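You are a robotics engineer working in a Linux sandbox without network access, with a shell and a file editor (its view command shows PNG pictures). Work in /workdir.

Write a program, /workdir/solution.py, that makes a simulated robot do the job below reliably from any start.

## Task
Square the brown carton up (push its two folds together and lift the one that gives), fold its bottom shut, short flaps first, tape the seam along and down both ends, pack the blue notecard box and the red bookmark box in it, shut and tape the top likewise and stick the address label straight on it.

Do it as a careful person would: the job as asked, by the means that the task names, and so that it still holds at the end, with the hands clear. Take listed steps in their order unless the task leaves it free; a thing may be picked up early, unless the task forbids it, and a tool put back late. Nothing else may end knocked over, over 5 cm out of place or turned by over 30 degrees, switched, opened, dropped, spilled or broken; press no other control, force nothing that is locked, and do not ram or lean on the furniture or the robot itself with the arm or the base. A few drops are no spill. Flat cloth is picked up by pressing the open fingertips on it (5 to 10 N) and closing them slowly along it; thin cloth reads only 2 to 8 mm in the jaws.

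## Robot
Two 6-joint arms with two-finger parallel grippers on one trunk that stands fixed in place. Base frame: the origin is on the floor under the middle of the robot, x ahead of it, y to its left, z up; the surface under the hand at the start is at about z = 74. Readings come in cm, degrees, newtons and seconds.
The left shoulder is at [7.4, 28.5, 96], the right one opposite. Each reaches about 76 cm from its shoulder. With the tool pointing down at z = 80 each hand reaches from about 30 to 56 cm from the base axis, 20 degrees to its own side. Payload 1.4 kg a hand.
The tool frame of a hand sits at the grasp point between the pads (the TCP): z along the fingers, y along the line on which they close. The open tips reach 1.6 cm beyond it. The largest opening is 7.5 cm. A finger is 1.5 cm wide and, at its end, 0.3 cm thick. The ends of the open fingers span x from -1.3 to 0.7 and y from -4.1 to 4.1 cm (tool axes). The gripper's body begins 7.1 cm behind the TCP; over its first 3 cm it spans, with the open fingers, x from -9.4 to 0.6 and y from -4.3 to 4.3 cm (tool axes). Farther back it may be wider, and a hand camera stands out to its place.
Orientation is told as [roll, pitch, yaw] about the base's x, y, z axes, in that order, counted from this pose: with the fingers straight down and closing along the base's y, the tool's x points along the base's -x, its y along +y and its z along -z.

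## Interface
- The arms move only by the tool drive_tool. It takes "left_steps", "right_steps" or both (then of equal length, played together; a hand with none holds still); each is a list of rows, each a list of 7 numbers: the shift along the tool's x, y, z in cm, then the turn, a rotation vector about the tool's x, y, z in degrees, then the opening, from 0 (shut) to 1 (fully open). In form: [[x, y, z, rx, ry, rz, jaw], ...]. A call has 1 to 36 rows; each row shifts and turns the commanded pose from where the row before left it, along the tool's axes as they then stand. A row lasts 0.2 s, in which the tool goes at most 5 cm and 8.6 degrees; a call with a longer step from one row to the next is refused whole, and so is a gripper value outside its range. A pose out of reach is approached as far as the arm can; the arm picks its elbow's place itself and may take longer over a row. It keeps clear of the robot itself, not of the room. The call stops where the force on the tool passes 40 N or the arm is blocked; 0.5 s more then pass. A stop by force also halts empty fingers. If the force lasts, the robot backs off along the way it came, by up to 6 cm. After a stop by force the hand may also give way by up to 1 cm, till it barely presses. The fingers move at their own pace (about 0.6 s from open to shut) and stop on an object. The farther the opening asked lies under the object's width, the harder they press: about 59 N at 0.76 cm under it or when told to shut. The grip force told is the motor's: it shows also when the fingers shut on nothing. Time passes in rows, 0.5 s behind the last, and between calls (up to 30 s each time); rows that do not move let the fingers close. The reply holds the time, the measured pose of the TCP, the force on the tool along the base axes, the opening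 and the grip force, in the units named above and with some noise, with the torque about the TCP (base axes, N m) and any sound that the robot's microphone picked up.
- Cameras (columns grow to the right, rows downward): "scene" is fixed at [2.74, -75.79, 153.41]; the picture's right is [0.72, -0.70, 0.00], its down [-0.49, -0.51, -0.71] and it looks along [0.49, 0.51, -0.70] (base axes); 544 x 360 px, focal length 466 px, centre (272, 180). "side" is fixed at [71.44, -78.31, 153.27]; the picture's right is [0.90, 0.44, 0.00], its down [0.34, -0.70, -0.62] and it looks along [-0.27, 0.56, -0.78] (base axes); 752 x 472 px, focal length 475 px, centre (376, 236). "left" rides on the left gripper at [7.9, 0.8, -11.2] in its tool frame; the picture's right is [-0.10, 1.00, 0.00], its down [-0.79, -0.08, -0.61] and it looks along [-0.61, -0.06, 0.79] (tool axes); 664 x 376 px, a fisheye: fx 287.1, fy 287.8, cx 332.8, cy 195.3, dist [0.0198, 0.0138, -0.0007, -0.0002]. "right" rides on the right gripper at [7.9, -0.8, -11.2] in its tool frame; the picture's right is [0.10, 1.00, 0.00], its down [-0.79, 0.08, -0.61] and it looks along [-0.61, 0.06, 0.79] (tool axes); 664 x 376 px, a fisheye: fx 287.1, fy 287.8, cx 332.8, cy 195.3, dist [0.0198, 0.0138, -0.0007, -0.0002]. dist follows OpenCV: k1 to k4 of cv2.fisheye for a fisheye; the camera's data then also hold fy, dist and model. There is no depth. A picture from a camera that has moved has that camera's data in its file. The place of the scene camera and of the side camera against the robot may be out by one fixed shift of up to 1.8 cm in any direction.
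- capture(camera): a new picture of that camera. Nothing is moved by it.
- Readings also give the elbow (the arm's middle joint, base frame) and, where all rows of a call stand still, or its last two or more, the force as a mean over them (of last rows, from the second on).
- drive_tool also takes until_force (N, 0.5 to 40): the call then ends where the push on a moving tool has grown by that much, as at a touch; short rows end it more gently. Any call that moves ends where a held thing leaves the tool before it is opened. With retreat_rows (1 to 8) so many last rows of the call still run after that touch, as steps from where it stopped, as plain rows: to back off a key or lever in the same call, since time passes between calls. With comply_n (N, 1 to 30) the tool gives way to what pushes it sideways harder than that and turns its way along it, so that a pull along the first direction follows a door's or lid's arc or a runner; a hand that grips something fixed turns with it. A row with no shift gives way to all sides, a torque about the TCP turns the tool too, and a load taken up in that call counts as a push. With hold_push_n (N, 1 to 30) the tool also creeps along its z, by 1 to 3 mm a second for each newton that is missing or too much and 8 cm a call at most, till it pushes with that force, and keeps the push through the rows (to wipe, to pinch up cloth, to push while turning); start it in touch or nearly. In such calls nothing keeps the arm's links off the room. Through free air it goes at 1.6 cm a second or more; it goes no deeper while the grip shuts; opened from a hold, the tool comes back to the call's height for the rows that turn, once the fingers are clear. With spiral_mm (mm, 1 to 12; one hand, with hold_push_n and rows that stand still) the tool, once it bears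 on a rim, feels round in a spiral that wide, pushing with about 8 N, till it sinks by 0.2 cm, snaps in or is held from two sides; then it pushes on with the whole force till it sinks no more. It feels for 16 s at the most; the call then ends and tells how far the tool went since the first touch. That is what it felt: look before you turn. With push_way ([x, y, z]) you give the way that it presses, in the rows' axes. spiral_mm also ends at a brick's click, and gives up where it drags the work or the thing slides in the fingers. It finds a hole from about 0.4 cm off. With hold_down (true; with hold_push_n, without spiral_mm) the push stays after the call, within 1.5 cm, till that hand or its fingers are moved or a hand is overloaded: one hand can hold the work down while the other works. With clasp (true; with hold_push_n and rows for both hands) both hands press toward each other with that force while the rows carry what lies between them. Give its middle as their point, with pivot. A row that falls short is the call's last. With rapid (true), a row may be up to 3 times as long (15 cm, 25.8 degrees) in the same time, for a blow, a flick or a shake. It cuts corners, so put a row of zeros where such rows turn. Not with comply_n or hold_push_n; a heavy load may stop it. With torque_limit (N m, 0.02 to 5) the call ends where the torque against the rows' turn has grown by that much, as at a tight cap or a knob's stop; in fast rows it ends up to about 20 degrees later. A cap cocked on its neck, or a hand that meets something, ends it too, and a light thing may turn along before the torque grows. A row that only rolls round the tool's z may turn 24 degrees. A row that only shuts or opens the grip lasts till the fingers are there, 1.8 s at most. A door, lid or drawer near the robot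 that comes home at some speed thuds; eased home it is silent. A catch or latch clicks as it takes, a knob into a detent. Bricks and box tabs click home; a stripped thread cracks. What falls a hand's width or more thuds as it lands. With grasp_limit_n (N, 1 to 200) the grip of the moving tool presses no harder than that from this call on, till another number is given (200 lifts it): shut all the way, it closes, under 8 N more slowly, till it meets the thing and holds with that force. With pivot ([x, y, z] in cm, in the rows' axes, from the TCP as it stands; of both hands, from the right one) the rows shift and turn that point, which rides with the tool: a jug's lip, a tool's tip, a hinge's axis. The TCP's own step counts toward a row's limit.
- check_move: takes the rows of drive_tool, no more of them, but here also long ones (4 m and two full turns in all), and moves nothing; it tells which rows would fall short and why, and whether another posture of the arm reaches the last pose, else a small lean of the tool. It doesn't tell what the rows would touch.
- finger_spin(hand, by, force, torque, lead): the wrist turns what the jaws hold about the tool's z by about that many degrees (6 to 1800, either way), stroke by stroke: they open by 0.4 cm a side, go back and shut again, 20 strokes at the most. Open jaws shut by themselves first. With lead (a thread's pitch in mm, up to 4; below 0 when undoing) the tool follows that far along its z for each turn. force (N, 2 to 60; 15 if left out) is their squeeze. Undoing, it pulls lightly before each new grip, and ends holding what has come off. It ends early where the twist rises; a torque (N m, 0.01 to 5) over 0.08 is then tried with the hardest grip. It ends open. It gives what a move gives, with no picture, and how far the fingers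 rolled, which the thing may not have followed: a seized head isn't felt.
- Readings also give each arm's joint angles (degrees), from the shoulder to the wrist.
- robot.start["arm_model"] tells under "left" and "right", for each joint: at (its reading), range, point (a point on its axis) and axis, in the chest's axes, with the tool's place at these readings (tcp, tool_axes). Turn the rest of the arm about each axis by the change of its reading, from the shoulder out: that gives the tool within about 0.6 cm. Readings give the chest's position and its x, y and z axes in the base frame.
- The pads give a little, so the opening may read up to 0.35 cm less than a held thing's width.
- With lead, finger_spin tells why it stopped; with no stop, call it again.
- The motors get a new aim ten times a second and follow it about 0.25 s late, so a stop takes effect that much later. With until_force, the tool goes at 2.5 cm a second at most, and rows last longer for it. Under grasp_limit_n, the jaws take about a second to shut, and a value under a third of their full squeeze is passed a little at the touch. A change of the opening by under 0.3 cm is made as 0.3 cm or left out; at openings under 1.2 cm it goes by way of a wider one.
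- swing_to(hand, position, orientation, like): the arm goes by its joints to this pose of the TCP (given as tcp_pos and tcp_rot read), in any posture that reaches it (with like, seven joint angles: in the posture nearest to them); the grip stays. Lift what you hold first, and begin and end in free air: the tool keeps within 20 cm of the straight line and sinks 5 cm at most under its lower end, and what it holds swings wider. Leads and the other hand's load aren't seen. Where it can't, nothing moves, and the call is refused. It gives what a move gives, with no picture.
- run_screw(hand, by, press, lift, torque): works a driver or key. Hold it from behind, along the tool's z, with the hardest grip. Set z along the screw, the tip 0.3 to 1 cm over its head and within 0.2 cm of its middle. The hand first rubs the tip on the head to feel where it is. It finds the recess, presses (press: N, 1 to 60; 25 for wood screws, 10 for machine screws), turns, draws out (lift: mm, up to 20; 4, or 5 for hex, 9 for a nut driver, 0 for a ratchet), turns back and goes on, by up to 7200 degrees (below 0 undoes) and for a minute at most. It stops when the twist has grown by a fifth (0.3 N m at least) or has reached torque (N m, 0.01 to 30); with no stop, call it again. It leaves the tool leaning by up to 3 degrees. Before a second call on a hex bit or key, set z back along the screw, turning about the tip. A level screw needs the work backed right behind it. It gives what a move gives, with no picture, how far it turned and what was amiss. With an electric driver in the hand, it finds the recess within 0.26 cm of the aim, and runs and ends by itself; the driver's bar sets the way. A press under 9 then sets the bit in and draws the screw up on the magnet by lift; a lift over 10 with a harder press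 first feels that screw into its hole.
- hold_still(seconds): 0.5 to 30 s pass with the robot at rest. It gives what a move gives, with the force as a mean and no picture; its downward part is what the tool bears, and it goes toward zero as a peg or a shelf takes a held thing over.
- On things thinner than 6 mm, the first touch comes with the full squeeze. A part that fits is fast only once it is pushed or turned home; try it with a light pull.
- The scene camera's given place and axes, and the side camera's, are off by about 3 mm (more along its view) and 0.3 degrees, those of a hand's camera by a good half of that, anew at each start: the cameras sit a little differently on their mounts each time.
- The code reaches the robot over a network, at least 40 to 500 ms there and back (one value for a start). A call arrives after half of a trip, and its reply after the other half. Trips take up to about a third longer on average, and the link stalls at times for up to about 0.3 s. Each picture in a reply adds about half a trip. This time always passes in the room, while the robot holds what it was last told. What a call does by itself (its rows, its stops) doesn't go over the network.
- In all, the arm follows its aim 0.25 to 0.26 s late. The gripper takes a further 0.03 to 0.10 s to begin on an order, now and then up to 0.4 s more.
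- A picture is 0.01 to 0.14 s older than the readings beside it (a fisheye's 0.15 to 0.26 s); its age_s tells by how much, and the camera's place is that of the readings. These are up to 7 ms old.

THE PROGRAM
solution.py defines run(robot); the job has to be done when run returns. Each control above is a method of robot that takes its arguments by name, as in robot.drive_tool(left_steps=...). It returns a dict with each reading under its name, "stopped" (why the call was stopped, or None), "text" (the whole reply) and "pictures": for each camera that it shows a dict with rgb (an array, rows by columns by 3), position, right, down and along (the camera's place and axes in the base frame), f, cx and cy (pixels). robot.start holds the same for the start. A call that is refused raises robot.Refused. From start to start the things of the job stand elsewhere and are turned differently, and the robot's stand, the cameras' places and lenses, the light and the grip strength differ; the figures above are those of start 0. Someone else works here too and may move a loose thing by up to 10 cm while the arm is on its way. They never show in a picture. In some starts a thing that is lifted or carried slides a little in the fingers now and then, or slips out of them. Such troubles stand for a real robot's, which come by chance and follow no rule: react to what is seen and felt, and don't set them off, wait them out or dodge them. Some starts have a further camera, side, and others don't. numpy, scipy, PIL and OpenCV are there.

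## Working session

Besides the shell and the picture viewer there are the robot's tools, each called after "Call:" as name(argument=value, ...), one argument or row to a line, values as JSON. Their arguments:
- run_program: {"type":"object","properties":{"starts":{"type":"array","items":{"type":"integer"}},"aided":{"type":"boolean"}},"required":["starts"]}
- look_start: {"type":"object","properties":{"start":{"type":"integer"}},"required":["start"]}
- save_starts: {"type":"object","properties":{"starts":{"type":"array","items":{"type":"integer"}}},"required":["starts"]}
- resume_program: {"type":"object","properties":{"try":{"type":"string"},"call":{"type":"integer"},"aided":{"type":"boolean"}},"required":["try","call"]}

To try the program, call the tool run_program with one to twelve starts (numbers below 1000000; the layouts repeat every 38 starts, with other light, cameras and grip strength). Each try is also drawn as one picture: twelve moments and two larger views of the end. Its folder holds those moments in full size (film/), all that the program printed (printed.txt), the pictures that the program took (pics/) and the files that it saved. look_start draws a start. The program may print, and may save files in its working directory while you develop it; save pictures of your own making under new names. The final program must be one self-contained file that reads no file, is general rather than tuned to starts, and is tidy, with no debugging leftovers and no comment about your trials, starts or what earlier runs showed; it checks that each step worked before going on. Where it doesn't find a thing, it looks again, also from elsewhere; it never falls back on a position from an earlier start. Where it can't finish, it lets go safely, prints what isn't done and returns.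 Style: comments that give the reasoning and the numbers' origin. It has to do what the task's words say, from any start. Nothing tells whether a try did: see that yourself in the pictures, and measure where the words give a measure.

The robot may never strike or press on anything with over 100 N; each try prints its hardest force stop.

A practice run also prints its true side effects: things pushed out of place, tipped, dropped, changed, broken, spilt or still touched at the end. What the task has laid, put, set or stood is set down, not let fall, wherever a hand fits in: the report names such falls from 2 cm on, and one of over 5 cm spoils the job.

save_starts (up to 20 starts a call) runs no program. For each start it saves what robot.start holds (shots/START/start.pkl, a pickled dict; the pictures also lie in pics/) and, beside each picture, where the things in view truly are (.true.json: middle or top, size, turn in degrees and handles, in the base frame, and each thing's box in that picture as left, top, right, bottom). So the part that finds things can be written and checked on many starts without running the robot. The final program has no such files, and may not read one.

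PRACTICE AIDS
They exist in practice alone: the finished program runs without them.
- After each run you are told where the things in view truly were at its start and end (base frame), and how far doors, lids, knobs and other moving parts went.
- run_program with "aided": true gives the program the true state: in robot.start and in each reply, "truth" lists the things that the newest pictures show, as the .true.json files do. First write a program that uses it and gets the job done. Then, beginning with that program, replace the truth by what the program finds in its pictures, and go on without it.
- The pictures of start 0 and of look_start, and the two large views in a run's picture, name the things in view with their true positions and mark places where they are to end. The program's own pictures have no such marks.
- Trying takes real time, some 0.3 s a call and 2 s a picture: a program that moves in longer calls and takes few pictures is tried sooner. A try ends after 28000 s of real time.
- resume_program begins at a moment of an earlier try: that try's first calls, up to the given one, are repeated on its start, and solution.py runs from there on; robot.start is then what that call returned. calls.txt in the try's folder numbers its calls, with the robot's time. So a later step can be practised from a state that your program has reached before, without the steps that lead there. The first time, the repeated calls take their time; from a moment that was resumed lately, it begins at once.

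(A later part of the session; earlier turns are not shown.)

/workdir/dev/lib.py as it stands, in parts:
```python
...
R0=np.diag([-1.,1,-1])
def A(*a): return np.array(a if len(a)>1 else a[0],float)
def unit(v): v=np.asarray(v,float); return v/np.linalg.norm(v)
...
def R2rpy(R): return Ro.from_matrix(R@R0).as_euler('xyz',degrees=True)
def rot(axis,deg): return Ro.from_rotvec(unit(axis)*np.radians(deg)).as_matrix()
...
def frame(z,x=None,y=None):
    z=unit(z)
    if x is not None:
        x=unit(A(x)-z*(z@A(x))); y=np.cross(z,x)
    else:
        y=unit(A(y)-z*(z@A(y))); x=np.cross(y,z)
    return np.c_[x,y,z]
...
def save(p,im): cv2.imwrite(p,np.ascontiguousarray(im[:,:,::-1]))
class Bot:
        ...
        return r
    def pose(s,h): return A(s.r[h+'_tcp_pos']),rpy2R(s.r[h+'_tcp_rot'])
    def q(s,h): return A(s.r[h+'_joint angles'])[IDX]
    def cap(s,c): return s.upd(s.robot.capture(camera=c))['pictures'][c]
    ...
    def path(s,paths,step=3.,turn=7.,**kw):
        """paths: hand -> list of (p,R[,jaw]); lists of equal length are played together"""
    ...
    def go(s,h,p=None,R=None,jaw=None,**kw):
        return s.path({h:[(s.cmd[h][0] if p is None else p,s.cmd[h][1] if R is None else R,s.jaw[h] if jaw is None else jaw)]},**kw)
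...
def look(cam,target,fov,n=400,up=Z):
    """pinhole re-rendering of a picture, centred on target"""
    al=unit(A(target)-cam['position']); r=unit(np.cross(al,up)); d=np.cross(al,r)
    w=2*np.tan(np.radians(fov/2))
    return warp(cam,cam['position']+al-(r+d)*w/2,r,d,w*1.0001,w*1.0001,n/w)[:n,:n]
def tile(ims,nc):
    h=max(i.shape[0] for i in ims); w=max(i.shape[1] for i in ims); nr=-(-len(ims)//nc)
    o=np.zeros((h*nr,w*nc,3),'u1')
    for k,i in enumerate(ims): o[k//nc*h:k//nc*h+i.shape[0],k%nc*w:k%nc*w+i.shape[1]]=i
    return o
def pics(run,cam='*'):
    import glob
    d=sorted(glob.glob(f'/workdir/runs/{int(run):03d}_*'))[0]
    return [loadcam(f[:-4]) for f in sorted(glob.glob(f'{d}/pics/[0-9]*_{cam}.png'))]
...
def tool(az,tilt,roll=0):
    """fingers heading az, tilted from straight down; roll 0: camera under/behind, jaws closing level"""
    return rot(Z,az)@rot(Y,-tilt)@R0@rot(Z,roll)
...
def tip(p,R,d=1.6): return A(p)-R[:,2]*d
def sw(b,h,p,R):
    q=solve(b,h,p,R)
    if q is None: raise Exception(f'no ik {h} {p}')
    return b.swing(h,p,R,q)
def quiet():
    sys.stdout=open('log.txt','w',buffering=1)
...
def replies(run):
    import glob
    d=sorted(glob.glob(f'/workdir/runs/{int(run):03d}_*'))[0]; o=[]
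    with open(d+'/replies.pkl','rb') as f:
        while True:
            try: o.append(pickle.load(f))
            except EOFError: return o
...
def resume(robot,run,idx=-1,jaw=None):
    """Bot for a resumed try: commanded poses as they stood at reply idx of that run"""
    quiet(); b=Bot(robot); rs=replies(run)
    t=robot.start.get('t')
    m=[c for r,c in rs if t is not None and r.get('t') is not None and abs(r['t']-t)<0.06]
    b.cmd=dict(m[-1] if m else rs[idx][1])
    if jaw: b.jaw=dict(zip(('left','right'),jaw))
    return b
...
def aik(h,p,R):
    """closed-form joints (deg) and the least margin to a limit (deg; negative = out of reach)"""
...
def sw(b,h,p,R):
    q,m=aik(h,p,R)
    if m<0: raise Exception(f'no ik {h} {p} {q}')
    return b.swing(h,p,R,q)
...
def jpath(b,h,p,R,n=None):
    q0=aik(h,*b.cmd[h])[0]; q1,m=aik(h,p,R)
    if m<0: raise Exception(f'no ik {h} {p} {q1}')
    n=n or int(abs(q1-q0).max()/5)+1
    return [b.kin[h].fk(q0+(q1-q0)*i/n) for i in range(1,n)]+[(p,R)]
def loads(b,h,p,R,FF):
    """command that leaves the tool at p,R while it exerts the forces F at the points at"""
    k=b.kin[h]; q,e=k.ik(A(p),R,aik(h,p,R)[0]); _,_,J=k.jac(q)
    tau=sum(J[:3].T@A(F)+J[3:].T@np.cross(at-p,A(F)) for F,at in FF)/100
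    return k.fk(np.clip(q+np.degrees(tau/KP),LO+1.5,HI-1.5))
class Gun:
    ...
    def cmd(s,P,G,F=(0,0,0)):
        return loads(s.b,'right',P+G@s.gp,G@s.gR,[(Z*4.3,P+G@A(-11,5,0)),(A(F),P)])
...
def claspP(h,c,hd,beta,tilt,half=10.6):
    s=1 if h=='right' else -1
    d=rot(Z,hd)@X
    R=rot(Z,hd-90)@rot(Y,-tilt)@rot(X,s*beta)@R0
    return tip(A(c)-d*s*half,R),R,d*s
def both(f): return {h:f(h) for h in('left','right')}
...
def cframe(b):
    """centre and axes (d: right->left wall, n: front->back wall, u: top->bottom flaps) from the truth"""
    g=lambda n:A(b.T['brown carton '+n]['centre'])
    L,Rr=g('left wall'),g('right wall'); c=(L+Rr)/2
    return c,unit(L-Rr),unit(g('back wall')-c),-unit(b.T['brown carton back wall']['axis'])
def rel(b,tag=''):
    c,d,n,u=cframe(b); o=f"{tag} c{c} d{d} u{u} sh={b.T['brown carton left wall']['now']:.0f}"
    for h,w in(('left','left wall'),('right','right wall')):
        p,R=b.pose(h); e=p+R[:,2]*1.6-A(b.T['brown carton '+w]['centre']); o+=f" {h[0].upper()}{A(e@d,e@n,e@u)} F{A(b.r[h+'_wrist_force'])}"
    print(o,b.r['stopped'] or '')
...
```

```bash
cd /workdir; ./lg | sed 's/lbf.*btf//'
```

```text
 c[45.65 -1.   81.6 ] d[-0.14  0.99  0.  ] u[ 0.99  0.14 -0.  ] sh=85 L[ 7.37  7.66 -0.51] F[-0.5 -0.7  0.5] R[-10.73  15.96  -0.58] F[-1.8  0.6  0.2] 
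touch c[45.65 -1.45 81.55] d[-0.14  0.99  0.  ] u[ 0.99  0.14 -0.  ] sh=81 L[1.   0.09 0.72] F[-0.1  0.1  3.2] R[-0.04 -0.1   0.6 ] F[ 0.3 -0.1  0.8] 
squeeze c[47.3  -1.4  85.05] d[-0.28  0.9  -0.32] u[ 0.95  0.3  -0.  ] sh=63 L[ 0.23  0.49 -0.26] F[-1.2  1.9 -1.9] R[ 3.79 -7.19 -3.59] F[ 0.6 -2.  -0.3] 
lift c[47.15 -1.15 85.75] d[-0.27  0.88 -0.4 ] u[ 0.96  0.29 -0.  ] sh=59 L[-0.91  2.62 -0.66] F[ 0.9  1.1 -0.3] R[ 3.89 -6.51 -3.56] F[ 0.8 -1.9  1.3] 
0.2 c[46.85 -2.   87.05] d[-0.18  0.85 -0.5 ] u[ 0.98  0.2  -0.02] sh=56 L[-2.74  5.4  -1.63] F[ 0.3 -0.2 -0.9] R[ 3.45 -6.08 -3.88] F[ 1.7  0.4 -3.5] 
0.3 c[46.3  -3.35 88.55] d[-0.16  0.74 -0.65] u[ 0.98  0.19 -0.03] sh=56 L[-4.22  7.51 -1.21] F[ 0.2  0.8 -1.1] R[ 3.7  -6.86 -3.82] F[-0.6 -0.9 -1.2] 
0.5 c[45.95 -4.85 89.75] d[-0.18  0.69 -0.7 ] u[ 0.98  0.15 -0.11] sh=57 L[-4.98  8.36 -1.3 ] F[-2.1  1.1 -0.6] R[ 3.99 -7.44 -3.88] F[ 0.9 -0.8 -1.8] 
0.7 c[45.8  -6.5  90.55] d[-0.22  0.69 -0.69] u[ 0.97  0.12 -0.19] sh=57 L[-4.77  8.02 -1.36] F[-1.   1.3 -1.7] R[ 4.44 -8.05 -4.04] F[-1.1  1.   0. ] 
0.8 c[45.7  -7.75 89.4 ] d[-0.08  0.53 -0.84] u[ 0.99  0.12 -0.02] sh=63 L[-7.34 10.4  -1.1 ] F[-2.2  0.7 -0.2] R[ 4.93 -8.77 -4.78] F[-1.  -0.1  0.2] 
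1.0 c[45.9  -9.5  89.15] d[-0.04  0.6  -0.8 ] u[ 1.    0.06 -0.  ] sh=64 L[-7.61 10.71 -1.09] F[-4.5  2.4  3.5] R[ 5.34 -9.47 -5.11] F[-1.   0.4 -0.7] 
down c[45.8  -9.9  88.85] d[-0.02  0.65 -0.76] u[ 1.    0.02 -0.  ] sh=66 L[-7.13 10.39 -1.  ] F[-1.2  3.9  8.9] R[ 5.35 -9.63 -5.24] F[-2.4 -3.   3.2] 
free c[ 46.15 -10.75  85.  ] d[-0.02  0.83 -0.56] u[ 1.    0.03 -0.  ] sh=104 L[ 1.18  9.24 -1.03] F[-2.1 -0.7  1. ] R[-0.82 -6.72 -5.66] F[-1.1  0.5 -0.1] 
```

```bash
cd /workdir; cat > solution.py <<'E'
import sys; sys.path.insert(0,'/workdir/dev')
from lib import *
def run(robot):
    quiet(); b=Bot(robot)
    R=tool(-40,15,0); p=tip(A(34,-4,75),R)
    sw(b,'left',p+Z*6,R); b.go('left',p); b.path({'left':[loads(b,'left',p,R,[(-Z*25,p)])]},step=.7)
    h='right'; P=A(42,-24,75.0); d=X
    for name,R,J,N in(('air',tool(0,0),0,0),('vert',tool(0,0),0,18),('outer45',rot(X,-45)@R0,0,18),('outer20',rot(X,-20)@R0,0,18),('edge40',tool(0,40),.5,18),('edge15',tool(0,15),.5,18),('slope25',tool(0,-25),.5,18)):
        p=tip(P,R)+(Z*3 if N==0 else 0)
        sw(b,h,p+Z*5,R); b.go(h,p,jaw=J)
        cm=lambda s:loads(b,h,p+d*s,R,[(-Z*N,P+d*s)])
        b.path({h:[cm(0)]},step=.7); o=name
        for s in(7,-7,7):
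            b.path({h:[cm(s)]},step=.8); r=b.r; pm,Rm=b.pose(h); o+=f" | x={(pm+Rm[:,2]*1.6)[0]-P[0]:.1f} F{A(r['right_wrist_force'])}"
        print(o,b.T['brown carton']['centre']); b.go(h,b.pose(h)[0]+Z*5,R)
E
python3 dev/mock.py 17
```

```text
Traceback (most recent call last):
  File "/workdir/dev/mock.py", line 41, in <module>
    m=Mock(sys.argv[1]); runpy.run_path('/workdir/solution.py')['run'](m); print('mock ok',m.n,file=sys.stderr)
                         ~~~~~~~~~~~~~~~~~~~~~~~~~~~~~~~~~~~~~~~~~~~~~^^^
  File "/workdir/solution.py", line 15, in run
    print(o,b.T['brown carton']['centre']); b.go(h,b.pose(h)[0]+Z*5,R)
                                            ~~~~^^^^^^^^^^^^^^^^^^^^^^
  File "/workdir/dev/lib.py", line 138, in go
    return s.path({h:[(s.cmd[h][0] if p is None else p,s.cmd[h][1] if R is None else R,s.jaw[h] if jaw is None else jaw)]},**kw)
           ~~~~~~^^^^^^^^^^^^^^^^^^^^^^^^^^^^^^^^^^^^^^^^^^^^^^^^^^^^^^^^^^^^^^^^^^^^^^^^^^^^^^^^^^^^^^^^^^^^^^^^^^^^^^^^^^^^^^^
  File "/workdir/dev/lib.py", line 122, in path
    if e>0.1: raise Exception(f'unreachable {h} row {i}/{N} p={p2} q={q} e={e:.2f}')
              ^^^^^^^^^^^^^^^^^^^^^^^^^^^^^^^^^^^^^^^^^^^^^^^^^^^^^^^^^^^^^^^^^^^^^^
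Exception: unreachable right row 0/3 p=[ 49.87 -19.57  69.29] q=[ 22.76  90.15  26.77  77.82 124.05  32.05] e=0.61
```

```bash
cd /workdir; sed -i "s/b.go(h,b.pose(h)\[0\]+Z\*5,R)/b.path({h:jpath(b,h,p+d*4+Z*5,R)})/; s/for s in(7,-7,7)/for s in(5,-7,5)/; s/P=A(42,-24,75.0)/P=A(41,-24,75.0)/" solution.py; python3 dev/mock.py 17
```

```text
Traceback (most recent call last):
  File "/workdir/dev/mock.py", line 41, in <module>
    m=Mock(sys.argv[1]); runpy.run_path('/workdir/solution.py')['run'](m); print('mock ok',m.n,file=sys.stderr)
                         ~~~~~~~~~~~~~~~~~~~~~~~~~~~~~~~~~~~~~~~~~~~~~^^^
  File "/workdir/solution.py", line 15, in run
    print(o,b.T['brown carton']['centre']); b.path({h:jpath(b,h,p+d*4+Z*5,R)})
                                                      ~~~~~^^^^^^^^^^^^^^^^^
  File "/workdir/dev/lib.py", line 266, in jpath
    if m<0: raise Exception(f'no ik {h} {p} {q1}')
            ^^^^^^^^^^^^^^^^^^^^^^^^^^^^^^^^^^^^^^
Exception: no ik right [ 45.68 -24.    81.45] [  6.74  84.16  13.76 106.83  87.15   6.12]
```

```bash
cd /workdir; sed -i "s/tool(0,-25)/tool(0,-15)/; s/p+d\*4+Z\*5/p+Z*4/" solution.py; python3 dev/mock.py 17
```

```text
mock ok 52
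```

Call:
run_program(
  starts=[17],
  aided=true,
)

```text
start 17: the program crashed; ended at 1 s after 1 calls; force stops 0; side effects: none; picture: runs/028_start17/film.png
truly, at the start (base frame, cm): brown carton middle [38.0, -10.3, 74.2], turned -67.0 degrees; blue notecard box middle [39.5, 10.7, 75.6], turned 97.0 degrees; brown carton inside top [34.1, -11.9, 81.6], turned -67.0 degrees; red bookmark box middle [45.7, 23.7, 75.3], turned -98.0 degrees; address label middle [54.7, 11.3, 81.5], turned -117.0 degrees; brown carton left bottom flap middle [29.2, -10.5, 74.8], turned to 0.0 degrees (shut 90.0, open 0.0); brown carton front bottom flap middle [30.1, -13.6, 74.2], turned to 0.0 degrees (shut 90.0, open 0.0); brown carton left wall middle [36.7, -7.3, 74.8], turned to 2.0 degrees (shut 90.0, open 0.0); brown carton back bottom flap middle [35.8, -26.9, 75.1], turned to 0.0 degrees (shut 90.0, open 0.0); brown carton left top flap middle [44.1, -4.1, 74.8], turned to 0.0 degrees (shut 90.0, open 0.0); brown carton front top flap middle [45.8, -6.9, 74.2], turned to 0.0 degrees (shut 90.0, open 0.0); brown carton back wall middle [43.6, -23.6, 75.1], turned to 178.0 degrees (shut 90.0, open 0.0); brown carton back top flap middle [51.5, -20.2, 75.1], turned to 0.0 degrees (shut 90.0, open 0.0); brown carton right top flap middle [52.4, -23.4, 74.4], turned to -0.0 degrees (shut 90.0, open 0.0); label feeder middle [57.8, 9.7, 77.7], turned -117.0 degrees; red tape gun middle [44.5, -47.6, 76.9], turned 10.0 degrees
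truly, at the end (base frame, cm): brown carton middle [38.0, -10.3, 74.2], turned -67.0 degrees; blue notecard box middle [39.5, 10.7, 75.6], turned 97.0 degrees; brown carton inside top [34.1, -11.9, 81.6], turned -67.0 degrees; red bookmark box middle [45.7, 23.7, 75.3], turned -98.0 degrees; address label middle [54.7, 11.3, 81.5], turned -117.0 degrees; brown carton left bottom flap middle [29.2, -10.5, 74.8], turned to 0.0 degrees (shut 90.0, open 0.0); brown carton front bottom flap middle [30.1, -13.6, 74.2], turned to 0.0 degrees (shut 90.0, open 0.0); brown carton left wall middle [36.7, -7.3, 74.8], turned to 2.0 degrees (shut 90.0, open 0.0); brown carton back bottom flap middle [35.8, -26.9, 75.1], turned to 0.0 degrees (shut 90.0, open 0.0); brown carton left top flap middle [44.1, -4.1, 74.8], turned to 0.0 degrees (shut 90.0, open 0.0); brown carton front top flap middle [45.8, -6.9, 74.2], turned to 0.0 degrees (shut 90.0, open 0.0); brown carton back wall middle [43.6, -23.6, 75.1], turned to 178.0 degrees (shut 90.0, open 0.0); brown carton back top flap middle [51.5, -20.2, 75.1], turned to 0.0 degrees (shut 90.0, open 0.0); brown carton right top flap middle [52.4, -23.4, 74.4], turned to -0.0 degrees (shut 90.0, open 0.0); label feeder middle [57.8, 9.7, 77.7], turned -117.0 degrees; red tape gun middle [44.5, -47.6, 76.9], turned 10.0 degrees
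truly, parts that move: brown carton left bottom flap turns from 90 (shut) to 0 (open) degrees: 0 at the start, 0 to 0 on the way, 0 at the end; brown carton front bottom flap turns from 90 (shut) to 0 (open) degrees: 0 at the start, 0 to 0 on the way, 0 at the end; brown carton left wall turns from 90 (shut) to 0 (open) degrees: 2 at the start, 2 to 2 on the way, 2 at the end; brown carton back bottom flap turns from 90 (shut) to 0 (open) degrees: 0 at the start, 0 to 0 on the way, 0 at the end; brown carton left top flap turns from 90 (shut) to 0 (open) degrees: 0 at the start, 0 to 0 on the way, 0 at the end; brown carton front top flap turns from 90 (shut) to 0 (open) degrees: 0 at the start, 0 to 0 on the way, 0 at the end; brown carton back wall turns from 90 (shut) to 0 (open) degrees: 178 at the start, 178 to 178 on the way, 178 at the end; brown carton back top flap turns from 90 (shut) to 0 (open) degrees: 0 at the start, 0 to 0 on the way, 0 at the end
Traceback (most recent call last):
  File "solution.py", line 6, in run
    sw(b,'left',p+Z*6,R); b.go('left',p); b.path({'left':[loads(b,'left',p,R,[(-Z*25,p)])]},step=.7)
    ~~^^^^^^^^^^^^^^^^^^
  File "/workdir/dev/lib.py", line 252, in sw
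    return b.swing(h,p,R,q)
           ~~~~~~~^^^^^^^^^
  File "/workdir/dev/lib.py", line 103, in swing
    s.upd(s.robot.swing_to(hand=h,position=[float(v) for v in p],orientation=[float(v) for v in R2rpy(R)],**kw))
          ~~~~~~~~~~~~~~~~^^^^^^^^^^^^^^^^^^^^^^^^^^^^^^^^^^^^^^^^^^^^^^^^^^^^^^^^^^^^^^^^^^^^^^^^^^^^^^^^^^^^^
Refused: it found no way there; nothing moved
```

```bash
cd /workdir; ./lg
```

```text
(no output)
```

```bash
cd /workdir; cat >> dev/lib.py <<'E'
def sw(b,h,p,R,jaw=None):
    pa=jpath(b,h,p,R)
    if jaw is not None: pa=[a+(jaw,) for a in pa]
    return b.path({h:pa},step=4.5,turn=8.4)
E
sed -i "s/R=tool(-40,15,0); p=tip(A(34,-4,75),R)/R=tool(-60,20,0); p=tip(A(35,-2,75),R)/" solution.py; python3 dev/mock.py 17
```

```text
mock ok 52
```

Call:
run_program(
  starts=[17],
  aided=true,
)

```text
start 17: the program ran to its end; ended at 133 s after 52 calls; force stops 2, the hardest at 47 N; side effects: none; picture: runs/029_start17/film.png
truly, at the start (base frame, cm): brown carton middle [38.0, -10.3, 74.2], turned -67.0 degrees; blue notecard box middle [39.5, 10.7, 75.6], turned 97.0 degrees; brown carton inside top [34.1, -11.9, 81.6], turned -67.0 degrees; red bookmark box middle [45.7, 23.7, 75.3], turned -98.0 degrees; address label middle [54.7, 11.3, 81.5], turned -117.0 degrees; brown carton left bottom flap middle [29.2, -10.5, 74.8], turned to 0.0 degrees (shut 90.0, open 0.0); brown carton front bottom flap middle [30.1, -13.6, 74.2], turned to 0.0 degrees (shut 90.0, open 0.0); brown carton left wall middle [36.7, -7.3, 74.8], turned to 2.0 degrees (shut 90.0, open 0.0); brown carton back bottom flap middle [35.8, -26.9, 75.1], turned to 0.0 degrees (shut 90.0, open 0.0); brown carton left top flap middle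 [44.1, -4.1, 74.8], turned to 0.0 degrees (shut 90.0, open 0.0); brown carton front top flap middle [45.8, -6.9, 74.2], turned to 0.0 degrees (shut 90.0, open 0.0); brown carton back wall middle [43.6, -23.6, 75.1], turned to 178.0 degrees (shut 90.0, open 0.0); brown carton back top flap middle [51.5, -20.2, 75.1], turned to 0.0 degrees (shut 90.0, open 0.0); brown carton right top flap middle [52.4, -23.4, 74.4], turned to -0.0 degrees (shut 90.0, open 0.0); label feeder middle [57.8, 9.7, 77.7], turned -117.0 degrees; red tape gun middle [44.5, -47.6, 76.9], turned 10.0 degrees
truly, at the end (base frame, cm): brown carton middle [38.8, -9.8, 74.2], turned -80.0 degrees; blue notecard box middle [39.5, 10.7, 75.6], turned 97.0 degrees; brown carton inside top [34.7, -10.6, 81.6], turned -80.0 degrees; red bookmark box middle [45.7, 23.7, 75.3], turned -98.0 degrees; address label middle [54.7, 11.3, 81.5], turned -117.0 degrees; brown carton back wall middle [41.3, -24.1, 75.1], turned to 178.0 degrees (shut 90.0, open 0.0); brown carton back bottom flap middle [33.0, -25.6, 75.1], turned to 0.0 degrees (shut 90.0, open 0.0); brown carton back top flap middle [49.7, -22.6, 75.1], turned to 0.0 degrees (shut 90.0, open 0.0); brown carton right top flap middle [49.9, -25.9, 74.4], turned to 0.0 degrees (shut 90.0, open 0.0); brown carton left wall middle [38.3, -6.6, 74.8], turned to 2.0 degrees (shut 90.0, open 0.0); brown carton left bottom flap middle [30.3, -8.0, 74.8], turned to -0.1 degrees (shut 90.0, open 0.0); brown carton left top flap middle [46.3, -5.2, 74.8], turned to -0.1 degrees (shut 90.0, open 0.0); brown carton front bottom flap middle [30.5, -11.3, 74.2], turned to 0.1 degrees (shut 90.0, open 0.0); brown carton front top flap middle [47.2, -8.4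, 74.2], turned to 0.1 degrees (shut 90.0, open 0.0); red tape gun middle [44.5, -47.6, 76.9], turned 10.0 degrees; label feeder middle [57.8, 9.7, 77.7], turned -117.0 degrees
truly, parts that move: brown carton left bottom flap turns from 90 (shut) to 0 (open) degrees: 0 at the start, -0.1 to 0 on the way, -0.1 at the end; brown carton front bottom flap turns from 90 (shut) to 0 (open) degrees: 0 at the start, 0 to 0.1 on the way, 0.1 at the end; brown carton left wall turns from 90 (shut) to 0 (open) degrees: 2 at the start, 2 to 2 on the way, 2 at the end; brown carton back bottom flap turns from 90 (shut) to 0 (open) degrees: 0 at the start, 0 to 0 on the way, 0 at the end; brown carton left top flap turns from 90 (shut) to 0 (open) degrees: 0 at the start, -0.1 to 0 on the way, -0.1 at the end; brown carton front top flap turns from 90 (shut) to 0 (open) degrees: 0 at the start, 0 to 0.1 on the way, 0.1 at the end; brown carton back wall turns from 90 (shut) to 0 (open) degrees: 178 at the start, 178 to 178 on the way, 178 at the end; brown carton back top flap turns from 90 (shut) to 0 (open) degrees: 0 at the start, 0 to 0 on the way, 0 at the end
```

```bash
cd /workdir; ./lg
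```

```text
air | x=4.9 F[-1.   0.3  0.6] | x=-7.1 F[ 1.2  0.3 -0.1] | x=5.0 F[-1.8  0.   0. ] [38.0, -10.3, 74.2]
vert | x=0.2 F[-4.4  0.9 18.3] | x=-0.4 F[ 5.3 -1.5 11.9] | x=0.1 F[-4.6 -0.2 17.6] [37.9, -10.2, 74.5]
outer45 | x=0.4 F[-6.3  0.5 18.3] | x=-0.7 F[ 6.5 -1.1 18.2] | x=0.3 F[-8.9 -0.8 19.9] [37.9, -10.2, 74.5]
outer20 | x=0.5 F[-7.6  0.9 19.1] | x=-0.1 F[ 6.  -3.9 16.7] | x=0.5 F[-7.3  0.2 19.5] [37.9, -10.2, 74.5]
edge40 | x=0.9 F[0.  0.  1.1] | x=-4.0 F[3.4 0.3 3.7] | x=-1.6 F[-0.5 -0.1  5.6] [40.5, -9.8, 74.5]
edge15 | x=0.1 F[-4.9 -2.6 27.1] | x=-3.0 F[ 4.3 -1.9 10.9] | x=-2.5 F[-4.8 -1.3 26.4] [38.9, -9.8, 74.5]
slope25 | x=0.4 F[-7.7 -2.  16.6] | x=-0.3 F[ 3.7 -3.  23.4] | x=0.4 F[-6.7 -1.1 16.9] [38.9, -9.8, 74.5]
```

```bash
cd /workdir; python3 - <<'E'
import sys; sys.path.insert(0,'dev')
from lib import *
ps=pics(27,'side')[-3:-2]+pics(26,'side')[-1:]
ims=[look(p,A(44,-3,83),32,500) for p in ps]+[pics(26,'right')[-1]['rgb'],pics(26,'left')[-1]['rgb']]
save('v/a.png',tile(ims,2))
for r,c in replies(27)[:6]:
    if 't' in r: print(r['t'],[(A(r[h+'_tcp_pos']),A(r[h+'_tcp_rot']),c[h][0],R2rpy(c[h][1])) for h in('left','right')])
E
```

```text
61.0 [(array([42.55, 17.7 , 91.33]), array([-33.3,   0.2,   7.6]), array([42.55, 17.7 , 91.33]), array([-33.3,   0.2,   7.6])), (array([ 47.84, -23.1 ,  97.99]), array([ 30.7,  -0.1, -12.8]), array([ 47.84, -23.1 ,  97.99]), array([ 30.7,  -0.1, -12.8]))]
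62.5 [(array([42.98, 16.46, 89.68]), array([-61.7,  29.1,  55.5]), array([42.65, 17.66, 91.44]), array([-33.62,  -0.14,   7.48])), (array([ 47.84, -23.1 ,  98.  ]), array([ 30.7,  -0.1, -12.9]), array([ 47.8 , -22.99,  97.88]), array([ 30.8 ,   0.28, -12.65]))]
64.0 [(array([42.81, 16.43, 89.58]), array([-61.4,  29.5,  55.7]), array([42.77, 16.47, 89.72]), array([-61.66,  29.5 ,  55.61])), (array([ 47.8 , -18.5 ,  89.52]), array([ 61.6,  29.3, -39.4]), array([ 47.8 , -22.99,  97.88]), array([ 30.8 ,   0.28, -12.65]))]
66.0 [(array([43.74, 11.28, 82.39]), array([-67.5,  25. ,  53.2]), array([43.49, 11.12, 81.68]), array([-65.77,  26.06,  53.69])), (array([ 47.04, -13.29,  81.98]), array([ 65.8,  25.7, -37.6]), array([ 46.91, -13.19,  81.68]), array([ 65.77,  26.06, -37.69]))]
67.5 [(array([42.96,  9.7 , 82.67]), array([-68.5,  25.3,  49. ]), array([42.4 ,  9.2 , 82.69]), array([-68.4 ,  26.55,  47.24])), (array([ 45.81, -11.95,  81.98]), array([ 66.7,  27.3, -34.2]), array([ 45.09, -11.14,  82.14]), array([ 67.37,  28.22, -31.68]))]
68.5 [(array([42.69,  9.36, 84.68]), array([-68.7,  26.1,  47.7]), array([42.46,  9.16, 84.97]), array([-69.07,  26.34,  46.81])), (array([ 45.61, -11.53,  84.16]), array([ 67.2,  27.7, -32.9]), array([ 45.15, -11.11,  84.38]), array([ 67.88,  28.  , -31.24]))]
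```

View /workdir/v/a.png

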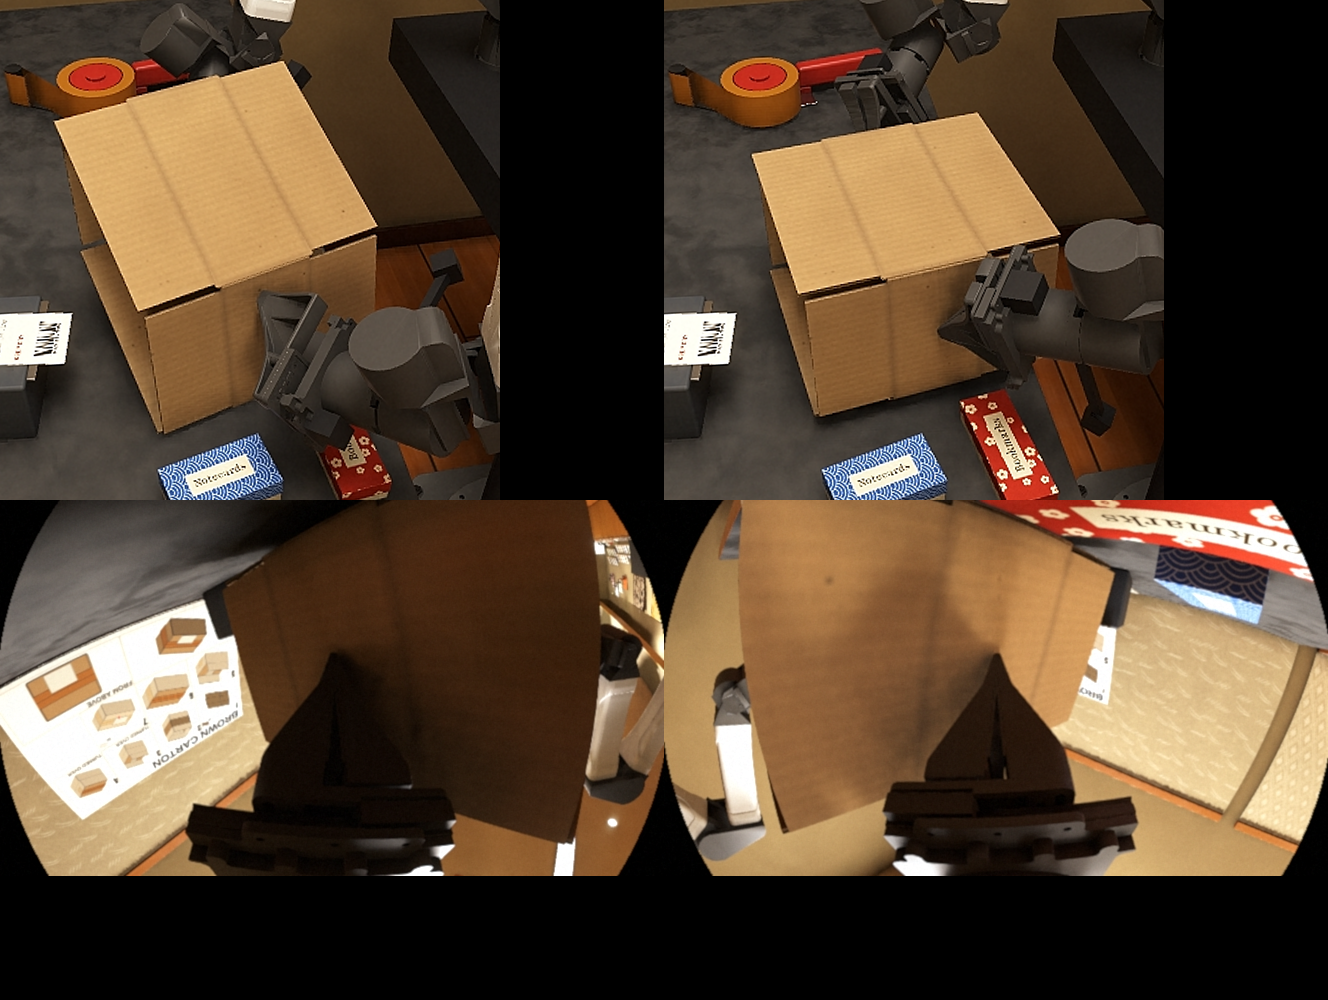

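```bash
cd /workdir; cat > solution.py <<'E'
import sys; sys.path.insert(0,'/workdir/dev')
from lib import *
def run(robot):
    b=resume(robot,25,jaw=(0,0)); rel(b)
    first=True
    for off in(1,2,3,4,-2,-3,-4):
        c,d,n,u=cframe(b); hd=np.degrees(np.arctan2(d[1],d[0])); c=A(c[0],c[1],82)
        pts={'left':c+d*10.6+u*off-d*.1,'right':c-d*10.6-u*off+d*.3}; ax=unit(pts['left']-pts['right'])
        def cm(h,F,out=0):
            p,R,n=claspP(h,c,hd,55,45); p=tip(pts[h]-n*out,R); return loads(b,h,p,R,[(ax*F*(1 if h=='right' else -1),pts[h])])+(0,)
        if first:
            for h in('left','right'): p,R,_=cm(h,0,4); sw(b,h,p+Z*4,R)
        first=False
        b.path(both(lambda h:[cm(h,0,2),cm(h,0)]),step=1); rel(b,f'off {off}')
        b.path(both(lambda h:[cm(h,8)]*6),step=.5); rel(b,'  squeeze')
        b.path(both(lambda h:[cm(h,0),cm(h,0,2)]),step=1)
E
python3 dev/mock.py r25:1
```

```text
mock ok 23
```

Call:
resume_program(
  try="025_start21",
  call=52,
  aided=true,
)

```text
start 21: the program ran to its end; ended at 117 s after 23 calls; force stops 0; side effects: none; picture: runs/030_start21/film.png
truly, at the start (base frame, cm): brown carton middle [46.4, -8.5, 74.2], turned -83.0 degrees; blue notecard box middle [51.0, 19.8, 75.6], turned 103.0 degrees; brown carton inside top [42.2, -9.0, 81.6], turned -83.0 degrees; red bookmark box middle [39.8, 17.4, 75.3], turned -173.0 degrees; address label middle [67.8, 4.6, 81.5], turned -98.0 degrees; brown carton front bottom flap middle [38.0, -9.6, 74.2], turned to 0.0 degrees (shut 90.0, open 0.0); brown carton left bottom flap middle [37.9, -6.3, 74.8], turned to 0.0 degrees (shut 90.0, open 0.0); brown carton back bottom flap middle [39.8, -24.0, 75.1], turned to 0.0 degrees (shut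 90.0, open 0.0); brown carton right bottom flap middle [40.6, -27.1, 74.4], turned to -0.0 degrees (shut 90.0, open 0.0); brown carton left wall middle [46.0, -5.3, 74.8], turned to 2.0 degrees (shut 90.0, open 0.0); brown carton back wall middle [48.3, -22.9, 75.1], turned to 178.0 degrees (shut 90.0, open 0.0); brown carton right wall middle [48.7, -26.1, 74.4], turned to 2.0 degrees (shut 90.0, open 0.0); brown carton left top flap middle [54.0, -4.2, 74.8], turned to 0.0 degrees (shut 90.0, open 0.0); brown carton front top flap middle [54.9, -7.4, 74.2], turned to 0.0 degrees (shut 90.0, open 0.0); brown carton back top flap middle [56.7, -21.8, 75.1], turned to 0.0 degrees (shut 90.0, open 0.0); brown carton right top flap middle [56.7, -25.1, 74.4], turned to -0.0 degrees (shut 90.0, open 0.0)
truly, at the end (base frame, cm): brown carton middle [40.1, 2.4, 74.2], turned -81.0 degrees; blue notecard box middle [51.0, 19.8, 75.6], turned 103.0 degrees; red bookmark box middle [40.2, 20.2, 75.3], turned -168.0 degrees; address label middle [67.8, 4.6, 81.5], turned -98.0 degrees; brown carton left wall middle [38.8, 9.9, 81.0], turned to 65.1 degrees (shut 90.0, open 0.0); brown carton right wall middle [42.3, -11.1, 80.9], turned to 65.1 degrees (shut 90.0, open 0.0); brown carton right top flap middle [50.3, -9.8, 80.9], turned to 0.2 degrees (shut 90.0, open 0.0); brown carton left top flap middle [46.8, 11.2, 81.0], turned to 0.0 degrees (shut 90.0, open 0.0); brown carton left bottom flap middle [30.8, 8.6, 81.0], turned to 0.1 degrees (shut 90.0, open 0.0); brown carton right bottom flap middle [34.3, -12.5, 80.9], turned to -0.0 degrees (shut 90.0, open 0.0); brown carton back wall middle [41.1, -3.6, 87.7], turned to 114.9 degrees (shut 90.0, open 0.0);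 brown carton back top flap middle [49.4, -2.2, 87.7], turned to 0.0 degrees (shut 90.0, open 0.0); brown carton front top flap middle [48.4, 3.8, 74.2], turned to 0.1 degrees (shut 90.0, open 0.0); brown carton front bottom flap middle [31.7, 1.0, 74.2], turned to 0.3 degrees (shut 90.0, open 0.0); brown carton back bottom flap middle [32.7, -5.0, 87.7], turned to 0.0 degrees (shut 90.0, open 0.0); label feeder middle [71.2, 4.1, 77.7], turned -98.0 degrees
truly, parts that move: brown carton front bottom flap turns from 90 (shut) to 0 (open) degrees: 0 at the start, 0 to 0.3 on the way, 0.3 at the end; brown carton left bottom flap turns from 90 (shut) to 0 (open) degrees: 0 at the start, 0 to 0.1 on the way, 0.1 at the end; brown carton back bottom flap turns from 90 (shut) to 0 (open) degrees: 0 at the start, 0 to 0 on the way, 0 at the end; brown carton right bottom flap turns from 90 (shut) to 0 (open) degrees: -0 at the start, -0 to -0 on the way, -0 at the end; brown carton left wall turns from 90 (shut) to 0 (open) degrees: 2 at the start, 2 to 84.6 on the way, 65.1 at the end; brown carton back wall turns from 90 (shut) to 0 (open) degrees: 178 at the start, 95.4 to 178 on the way, 114.9 at the end; brown carton right wall turns from 90 (shut) to 0 (open) degrees: 2 at the start, 2 to 84.6 on the way, 65.1 at the end; brown carton left top flap turns from 90 (shut) to 0 (open) degrees: 0 at the start, 0 to 0 on the way, 0 at the end
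```

```bash
cd /workdir; ./lg | sed 's/ u\[[^]]*\]//'
```

```text
 c[45.65 -1.   81.6 ] d[-0.14  0.99  0.  ] sh=85 L[ 7.37  7.66 -0.51] F[-0.5 -0.7  0.5] R[-10.73  15.96  -0.58] F[-1.8  0.6  0.2] 
off 1 c[45.65 -1.1  81.6 ] d[-0.14  0.99  0.  ] sh=84 L[0.16 0.46 0.91] F[-0.8  0.6 -0.8] R[ 0.34  0.5  -0.83] F[ 0.6 -0.8 -0.4] 
  squeeze c[45.1  -1.25 81.7 ] d[-0.08  1.   -0.01] sh=84 L[-0.03  0.58  0.86] F[-0.2  8.1  0.3] R[0.62 0.21 0.12] F[-0.5 -7.2  0.1] 
off 2 c[45.15 -1.35 81.6 ] d[-0.08  1.    0.  ] sh=84 L[0.22 0.4  1.87] F[-0.5  0.6  0.9] R[ 0.33  0.24 -2.03] F[ 0.7 -0.9  0.3] 
  squeeze c[43.65 -2.55 84.9 ] d[ 0.05  0.94 -0.35] sh=49 L[-0.75  1.59  0.34] F[0.5 0.7 1.1] R[ 4.22 -6.34  0.  ] F[-0.9 -2.1 -0.5] 
off 3 c[44.4  -1.3  81.25] d[0.04 1.   0.  ] sh=71 L[0.02 0.83 2.96] F[-0.4  1.1  0.6] R[-0.12  0.69 -2.75] F[-0.5 -0.3  1.4] 
  squeeze c[43.05 -2.25 83.4 ] d[ 0.15  0.96 -0.23] sh=49 L[-0.92  1.85  1.51] F[0.5 2.5 0.8] R[ 2.3  -3.53 -0.35] F[ 0.1 -3.7 -0.1] 
off 4 c[43.5  -1.45 81.25] d[0.15 0.99 0.  ] sh=72 L[0.03 1.1  4.  ] F[ 0.7  0.8 -0.4] R[-0.11  0.62 -3.98] F[-0.1 -1.3 -0.4] 
  squeeze c[41.35 -1.85 83.8 ] d[ 0.41  0.88 -0.25] sh=51 L[-0.84  1.88  1.45] F[0.9 3.6 1. ] R[ 2.2  -3.55  1.47] F[-1.3 -3.1 -0.3] 
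off -2 c[43.1  -1.4  81.25] d[0.29 0.96 0.  ] sh=71 L[ 0.14  0.59 -1.39] F[-0.3  0.9 -0.2] R[-0.08  0.52  1.66] F[-0.7 -1.  -0.1] 
  squeeze c[41.7  -1.25 81.7 ] d[ 0.19  0.98 -0.09] sh=54 L[-1.13  2.41  0.83] F[0.1 4.  0.5] R[ 0.86 -1.    1.16] F[-1.6 -5.5 -0.8] 
off -3 c[42.1  -0.75 80.9 ] d[0.16 0.99 0.01] sh=64 L[-0.09  1.01 -3.  ] F[1.3 2.1 0.4] R[-0.36  1.1   2.91] F[-0.1 -1.8 -1.1] 
  squeeze c[42.65 -0.95 82.15] d[ 0.04  0.99 -0.11] sh=57 L[-0.66  1.75 -2.58] F[-0.4  3.8  0.1] R[ 1.02 -1.42 -0.14] F[ 0.6 -4.2  0. ] 
off -4 c[42.8  -0.45 81.05] d[-0.02  1.    0.  ] sh=67 L[-0.09  1.12 -3.36] F[-0.9  1.2 -0.1] R[-0.17  0.98  4.07] F[ 0.8 -1.2 -0.7] 
  squeeze c[40.6  -0.55 81.05] d[-0.16  0.99  0.  ] sh=66 L[-0.75  2.34  1.09] F[-0.9  5.9  1.3] R[0.22 0.54 3.71] F[ 1.4 -5.3 -1.3] 
```

```bash
cd /workdir
cat >> dev/lib.py <<'E'
def cart_axes(hd,th):
    """d (long axis, to the left), o (toward the open end that is pinched), n (toward the pinched flap) for a tube tipped th from lying"""
    M=rot(Z,hd-90)@rot(Y,th); return M@Y,M@-X,M@Z
def pinchP(h,c,hd,th,gam,depth=2.5,s=0):
    d,o,n=cart_axes(hd,th); k=1 if h=='right' else -1; g=np.radians(gam)
    R=frame(-o*np.cos(g)+d*k*np.sin(g),x=-d*k)
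    return tip(A(c)+o*(12.2-depth)+n*7.2+d*s,R),R
E
cat > dev/cs.py <<'E'
import sys; sys.path.insert(0,'/workdir/dev')
from lib import *
for h in('left','right'):
  for gam in(30,45,55):
    for hd in(75,90,105):
        print(h,'gam',gam,'hd',hd,end=' | ')
        for y in(-5,-15,-25):
            o=f'y{y}: '
            for th,z in((0,81.4),(85,88)):
                ok=[x for x in range(28,64,2) if aik(h,*pinchP(h,(x,y,z),hd,th,gam))[1]>5]
                o+=(f'{ok[0]}..{ok[-1]}' if ok else '-').ljust(7)
            print(o,end='| ')
        print()
E
python3 dev/cs.py
```

```text
left gam 30 hd 75 | y-5: -      28..34 | y-15: 54..62 -      | y-25: 28..62 -      | 
left gam 30 hd 90 | y-5: 60..62 28..38 | y-15: 28..62 28..28 | y-25: 28..62 -      | 
left gam 30 hd 105 | y-5: 48..62 28..40 | y-15: 28..62 28..30 | y-25: 28..48 -      | 
left gam 45 hd 75 | y-5: -      28..38 | y-15: 56..62 28..32 | y-25: 34..62 -      | 
left gam 45 hd 90 | y-5: 62..62 28..42 | y-15: 50..62 28..36 | y-25: 28..62 -      | 
left gam 45 hd 105 | y-5: 56..62 28..48 | y-15: 28..62 28..40 | y-25: 28..60 28..30 | 
left gam 55 hd 75 | y-5: 62..62 28..40 | y-15: 56..62 28..36 | y-25: 40..62 -      | 
left gam 55 hd 90 | y-5: 62..62 28..46 | y-15: 52..62 28..42 | y-25: 28..62 28..32 | 
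left gam 55 hd 105 | y-5: 60..62 28..52 | y-15: 28..62 28..46 | y-25: 28..62 28..38 | 
right gam 30 hd 75 | y-5: -      28..46 | y-15: -      28..48 | y-25: 28..30 28..48 | 
right gam 30 hd 90 | y-5: -      28..42 | y-15: -      28..44 | y-25: -      28..42 | 
right gam 30 hd 105 | y-5: -      28..40 | y-15: -      28..40 | y-25: 28..36 28..32 | 
right gam 45 hd 75 | y-5: -      28..50 | y-15: -      28..52 | y-25: 28..30 28..50 | 
right gam 45 hd 90 | y-5: -      28..46 | y-15: -      28..46 | y-25: 28..34 28..38 | 
right gam 45 hd 105 | y-5: -      28..42 | y-15: -      28..38 | y-25: 28..40 -      | 
right gam 55 hd 75 | y-5: -      28..54 | y-15: -      28..54 | y-25: -      28..50 | 
right gam 55 hd 90 | y-5: -      28..48 | y-15: -      28..48 | y-25: 28..36 -      | 
right gam 55 hd 105 | y-5: -      28..42 | y-15: 28..30 28..34 | y-25: 28..36 -      | 
```

```bash
cd /workdir; cat >> dev/lib.py <<'E'
def pinchP(h,c,hd,th,gam,tt=None,depth=2.5,s=0):
    d,o,n=cart_axes(hd,th); k=1 if h=='right' else -1; g=np.radians(gam)
    o2=cart_axes(hd,th if tt is None else tt)[1]
    R=frame(-o2*np.cos(g)+d*k*np.sin(g),x=-d*k)
    return tip(A(c)+o*(12.2-depth)+n*7.2+d*s,R),R
E
cat > dev/cs.py <<'E'
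import sys; sys.path.insert(0,'/workdir/dev')
from lib import *
for h in('left','right'):
  for gam in(30,45,55):
    for hd in(75,90,105):
        print(h,'gam',gam,'hd',hd,end=' | ')
        for y in(-5,-15,-25):
            o=f'y{y}: '
            for th,z,tt in((0,81.4,15),(0,81.4,25),(85,88,85)):
                ok=[x for x in range(28,64,2) if aik(h,*pinchP(h,(x,y,z),hd,th,gam,tt))[1]>5]
                o+=(f'{ok[0]}..{ok[-1]}' if ok else '-').ljust(7)
            print(o,end='| ')
        print()
E
python3 dev/cs.py
```

```text
left gam 30 hd 75 | y-5: 28..62 28..62 28..34 | y-15: 28..62 28..62 -      | y-25: 28..62 28..62 -      | 
left gam 30 hd 90 | y-5: 28..62 28..62 28..38 | y-15: 28..62 28..62 28..28 | y-25: 28..62 28..62 -      | 
left gam 30 hd 105 | y-5: 28..62 28..62 28..40 | y-15: 28..62 28..62 28..30 | y-25: 30..48 34..44 -      | 
left gam 45 hd 75 | y-5: 48..62 32..62 28..38 | y-15: 28..62 28..62 28..32 | y-25: 28..62 28..62 -      | 
left gam 45 hd 90 | y-5: 28..62 28..62 28..42 | y-15: 28..62 28..62 28..36 | y-25: 28..62 28..62 -      | 
left gam 45 hd 105 | y-5: 28..62 28..62 28..48 | y-15: 28..62 28..62 28..40 | y-25: 28..60 28..60 28..30 | 
left gam 55 hd 75 | y-5: 48..62 36..62 28..40 | y-15: 38..62 28..62 28..36 | y-25: 28..62 28..62 -      | 
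left gam 55 hd 90 | y-5: 48..62 28..62 28..46 | y-15: 28..62 28..62 28..42 | y-25: 28..62 28..62 28..32 | 
left gam 55 hd 105 | y-5: 28..62 28..62 28..52 | y-15: 28..62 28..62 28..46 | y-25: 28..62 28..62 28..38 | 
right gam 30 hd 75 | y-5: 28..62 28..62 28..46 | y-15: 28..62 28..62 28..48 | y-25: 28..62 28..62 28..48 | 
right gam 30 hd 90 | y-5: 28..62 28..62 28..42 | y-15: 56..62 50..62 28..44 | y-25: 56..62 52..62 28..42 | 
right gam 30 hd 105 | y-5: 52..62 44..62 28..40 | y-15: 52..62 50..62 28..40 | y-25: 28..62 54..62 28..32 | 
right gam 45 hd 75 | y-5: 28..62 28..62 28..50 | y-15: 58..62 48..62 28..52 | y-25: 60..62 52..62 28..50 | 
right gam 45 hd 90 | y-5: 54..62 44..62 28..46 | y-15: 56..62 50..62 28..46 | y-25: 28..62 48..62 28..38 | 
right gam 45 hd 105 | y-5: 52..62 44..62 28..42 | y-15: 48..62 46..62 28..38 | y-25: 28..30 -      -      | 
right gam 55 hd 75 | y-5: 54..62 38..62 28..54 | y-15: 60..62 50..62 28..54 | y-25: 60..62 52..62 28..50 | 
right gam 55 hd 90 | y-5: 56..62 44..62 28..48 | y-15: 56..62 48..62 28..48 | y-25: 28..62 52..62 -      | 
right gam 55 hd 105 | y-5: 50..62 44..62 28..42 | y-15: 50..62 -      28..34 | y-25: 28..32 -      -      | 
```

```bash
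cd /workdir; cat >> dev/lib.py <<'E'
def st(b,tag='',h=None):
    c,d,n,u=cframe(b); g=lambda n:f"{b.T['brown carton '+n]['now']:.0f}"
    o=f"{tag} c{c} hd{np.degrees(np.arctan2(d[1],d[0])):.0f} dz{d[2]:.2f} th{np.degrees(np.arctan2(-u[2],u@np.cross(d,Z))):.0f} sh{g('left wall')} B:"+','.join(g(w+' bottom flap') for w in('left','right','front','back'))+' T:'+','.join(g(w+' top flap') for w in('left','right','front','back'))
    for k in([h] if h else('left','right')):
        p,R=b.pose(k); f=lambda v:'['+' '.join(f'{x:.1f}' for x in v)+']'
        o+=f" {k[0].upper()}{f(p+R[:,2]*1.6)} F{f(b.r[k+'_wrist_force'])} w{b.r[k+'_grip_width']:.1f}"
    print(o,b.r['stopped'] or '',b.r.get('sound') or '')
E
cat > solution.py <<'E'
import sys; sys.path.insert(0,'/workdir/dev')
from lib import *
def run(robot):
    b=resume(robot,25,jaw=(0,0)); h='left'; st(b,'',h)
    sw(b,'right',A(36,-38,98),tool(0,20))
    c0=A(45.75,-1.6,81.6); hd0=98; c1=A(43,-14,86.2); hd1=100
    p,R=pinchP(h,c0,hd0,0,55,20); o=cart_axes(hd0,0)[1]
    sw(b,h,p+o*6+Z*2,R,.6); b.go(h,p,step=2); st(b,'at',h); b.go(h,jaw=0); st(b,'shut',h); b.cap('side')
    for k in np.linspace(0,1,7)[1:]:
        th=k*90; c=c0+(c1-c0)*k; c[2]=75.5+12.2*np.sin(np.radians(th))+7.4*np.cos(np.radians(th))
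        b.path({h:[pinchP(h,c,hd0+(hd1-hd0)*k,th,55,20+k*68)]},step=2,turn=5); st(b,f'{k:.1f}',h)
    b.cap('side')
    b.path({h:[pinchP(h,c1-Z*.3,hd1,90,55,88)]},step=1); st(b,'down',h)
    b.go(h,jaw=.5); p,R=b.cmd[h]; b.go(h,p-R[:,2]*6); st(b,'free',h); b.cap('side')
E
python3 dev/mock.py r25:1
```

```text
mock ok 13
```

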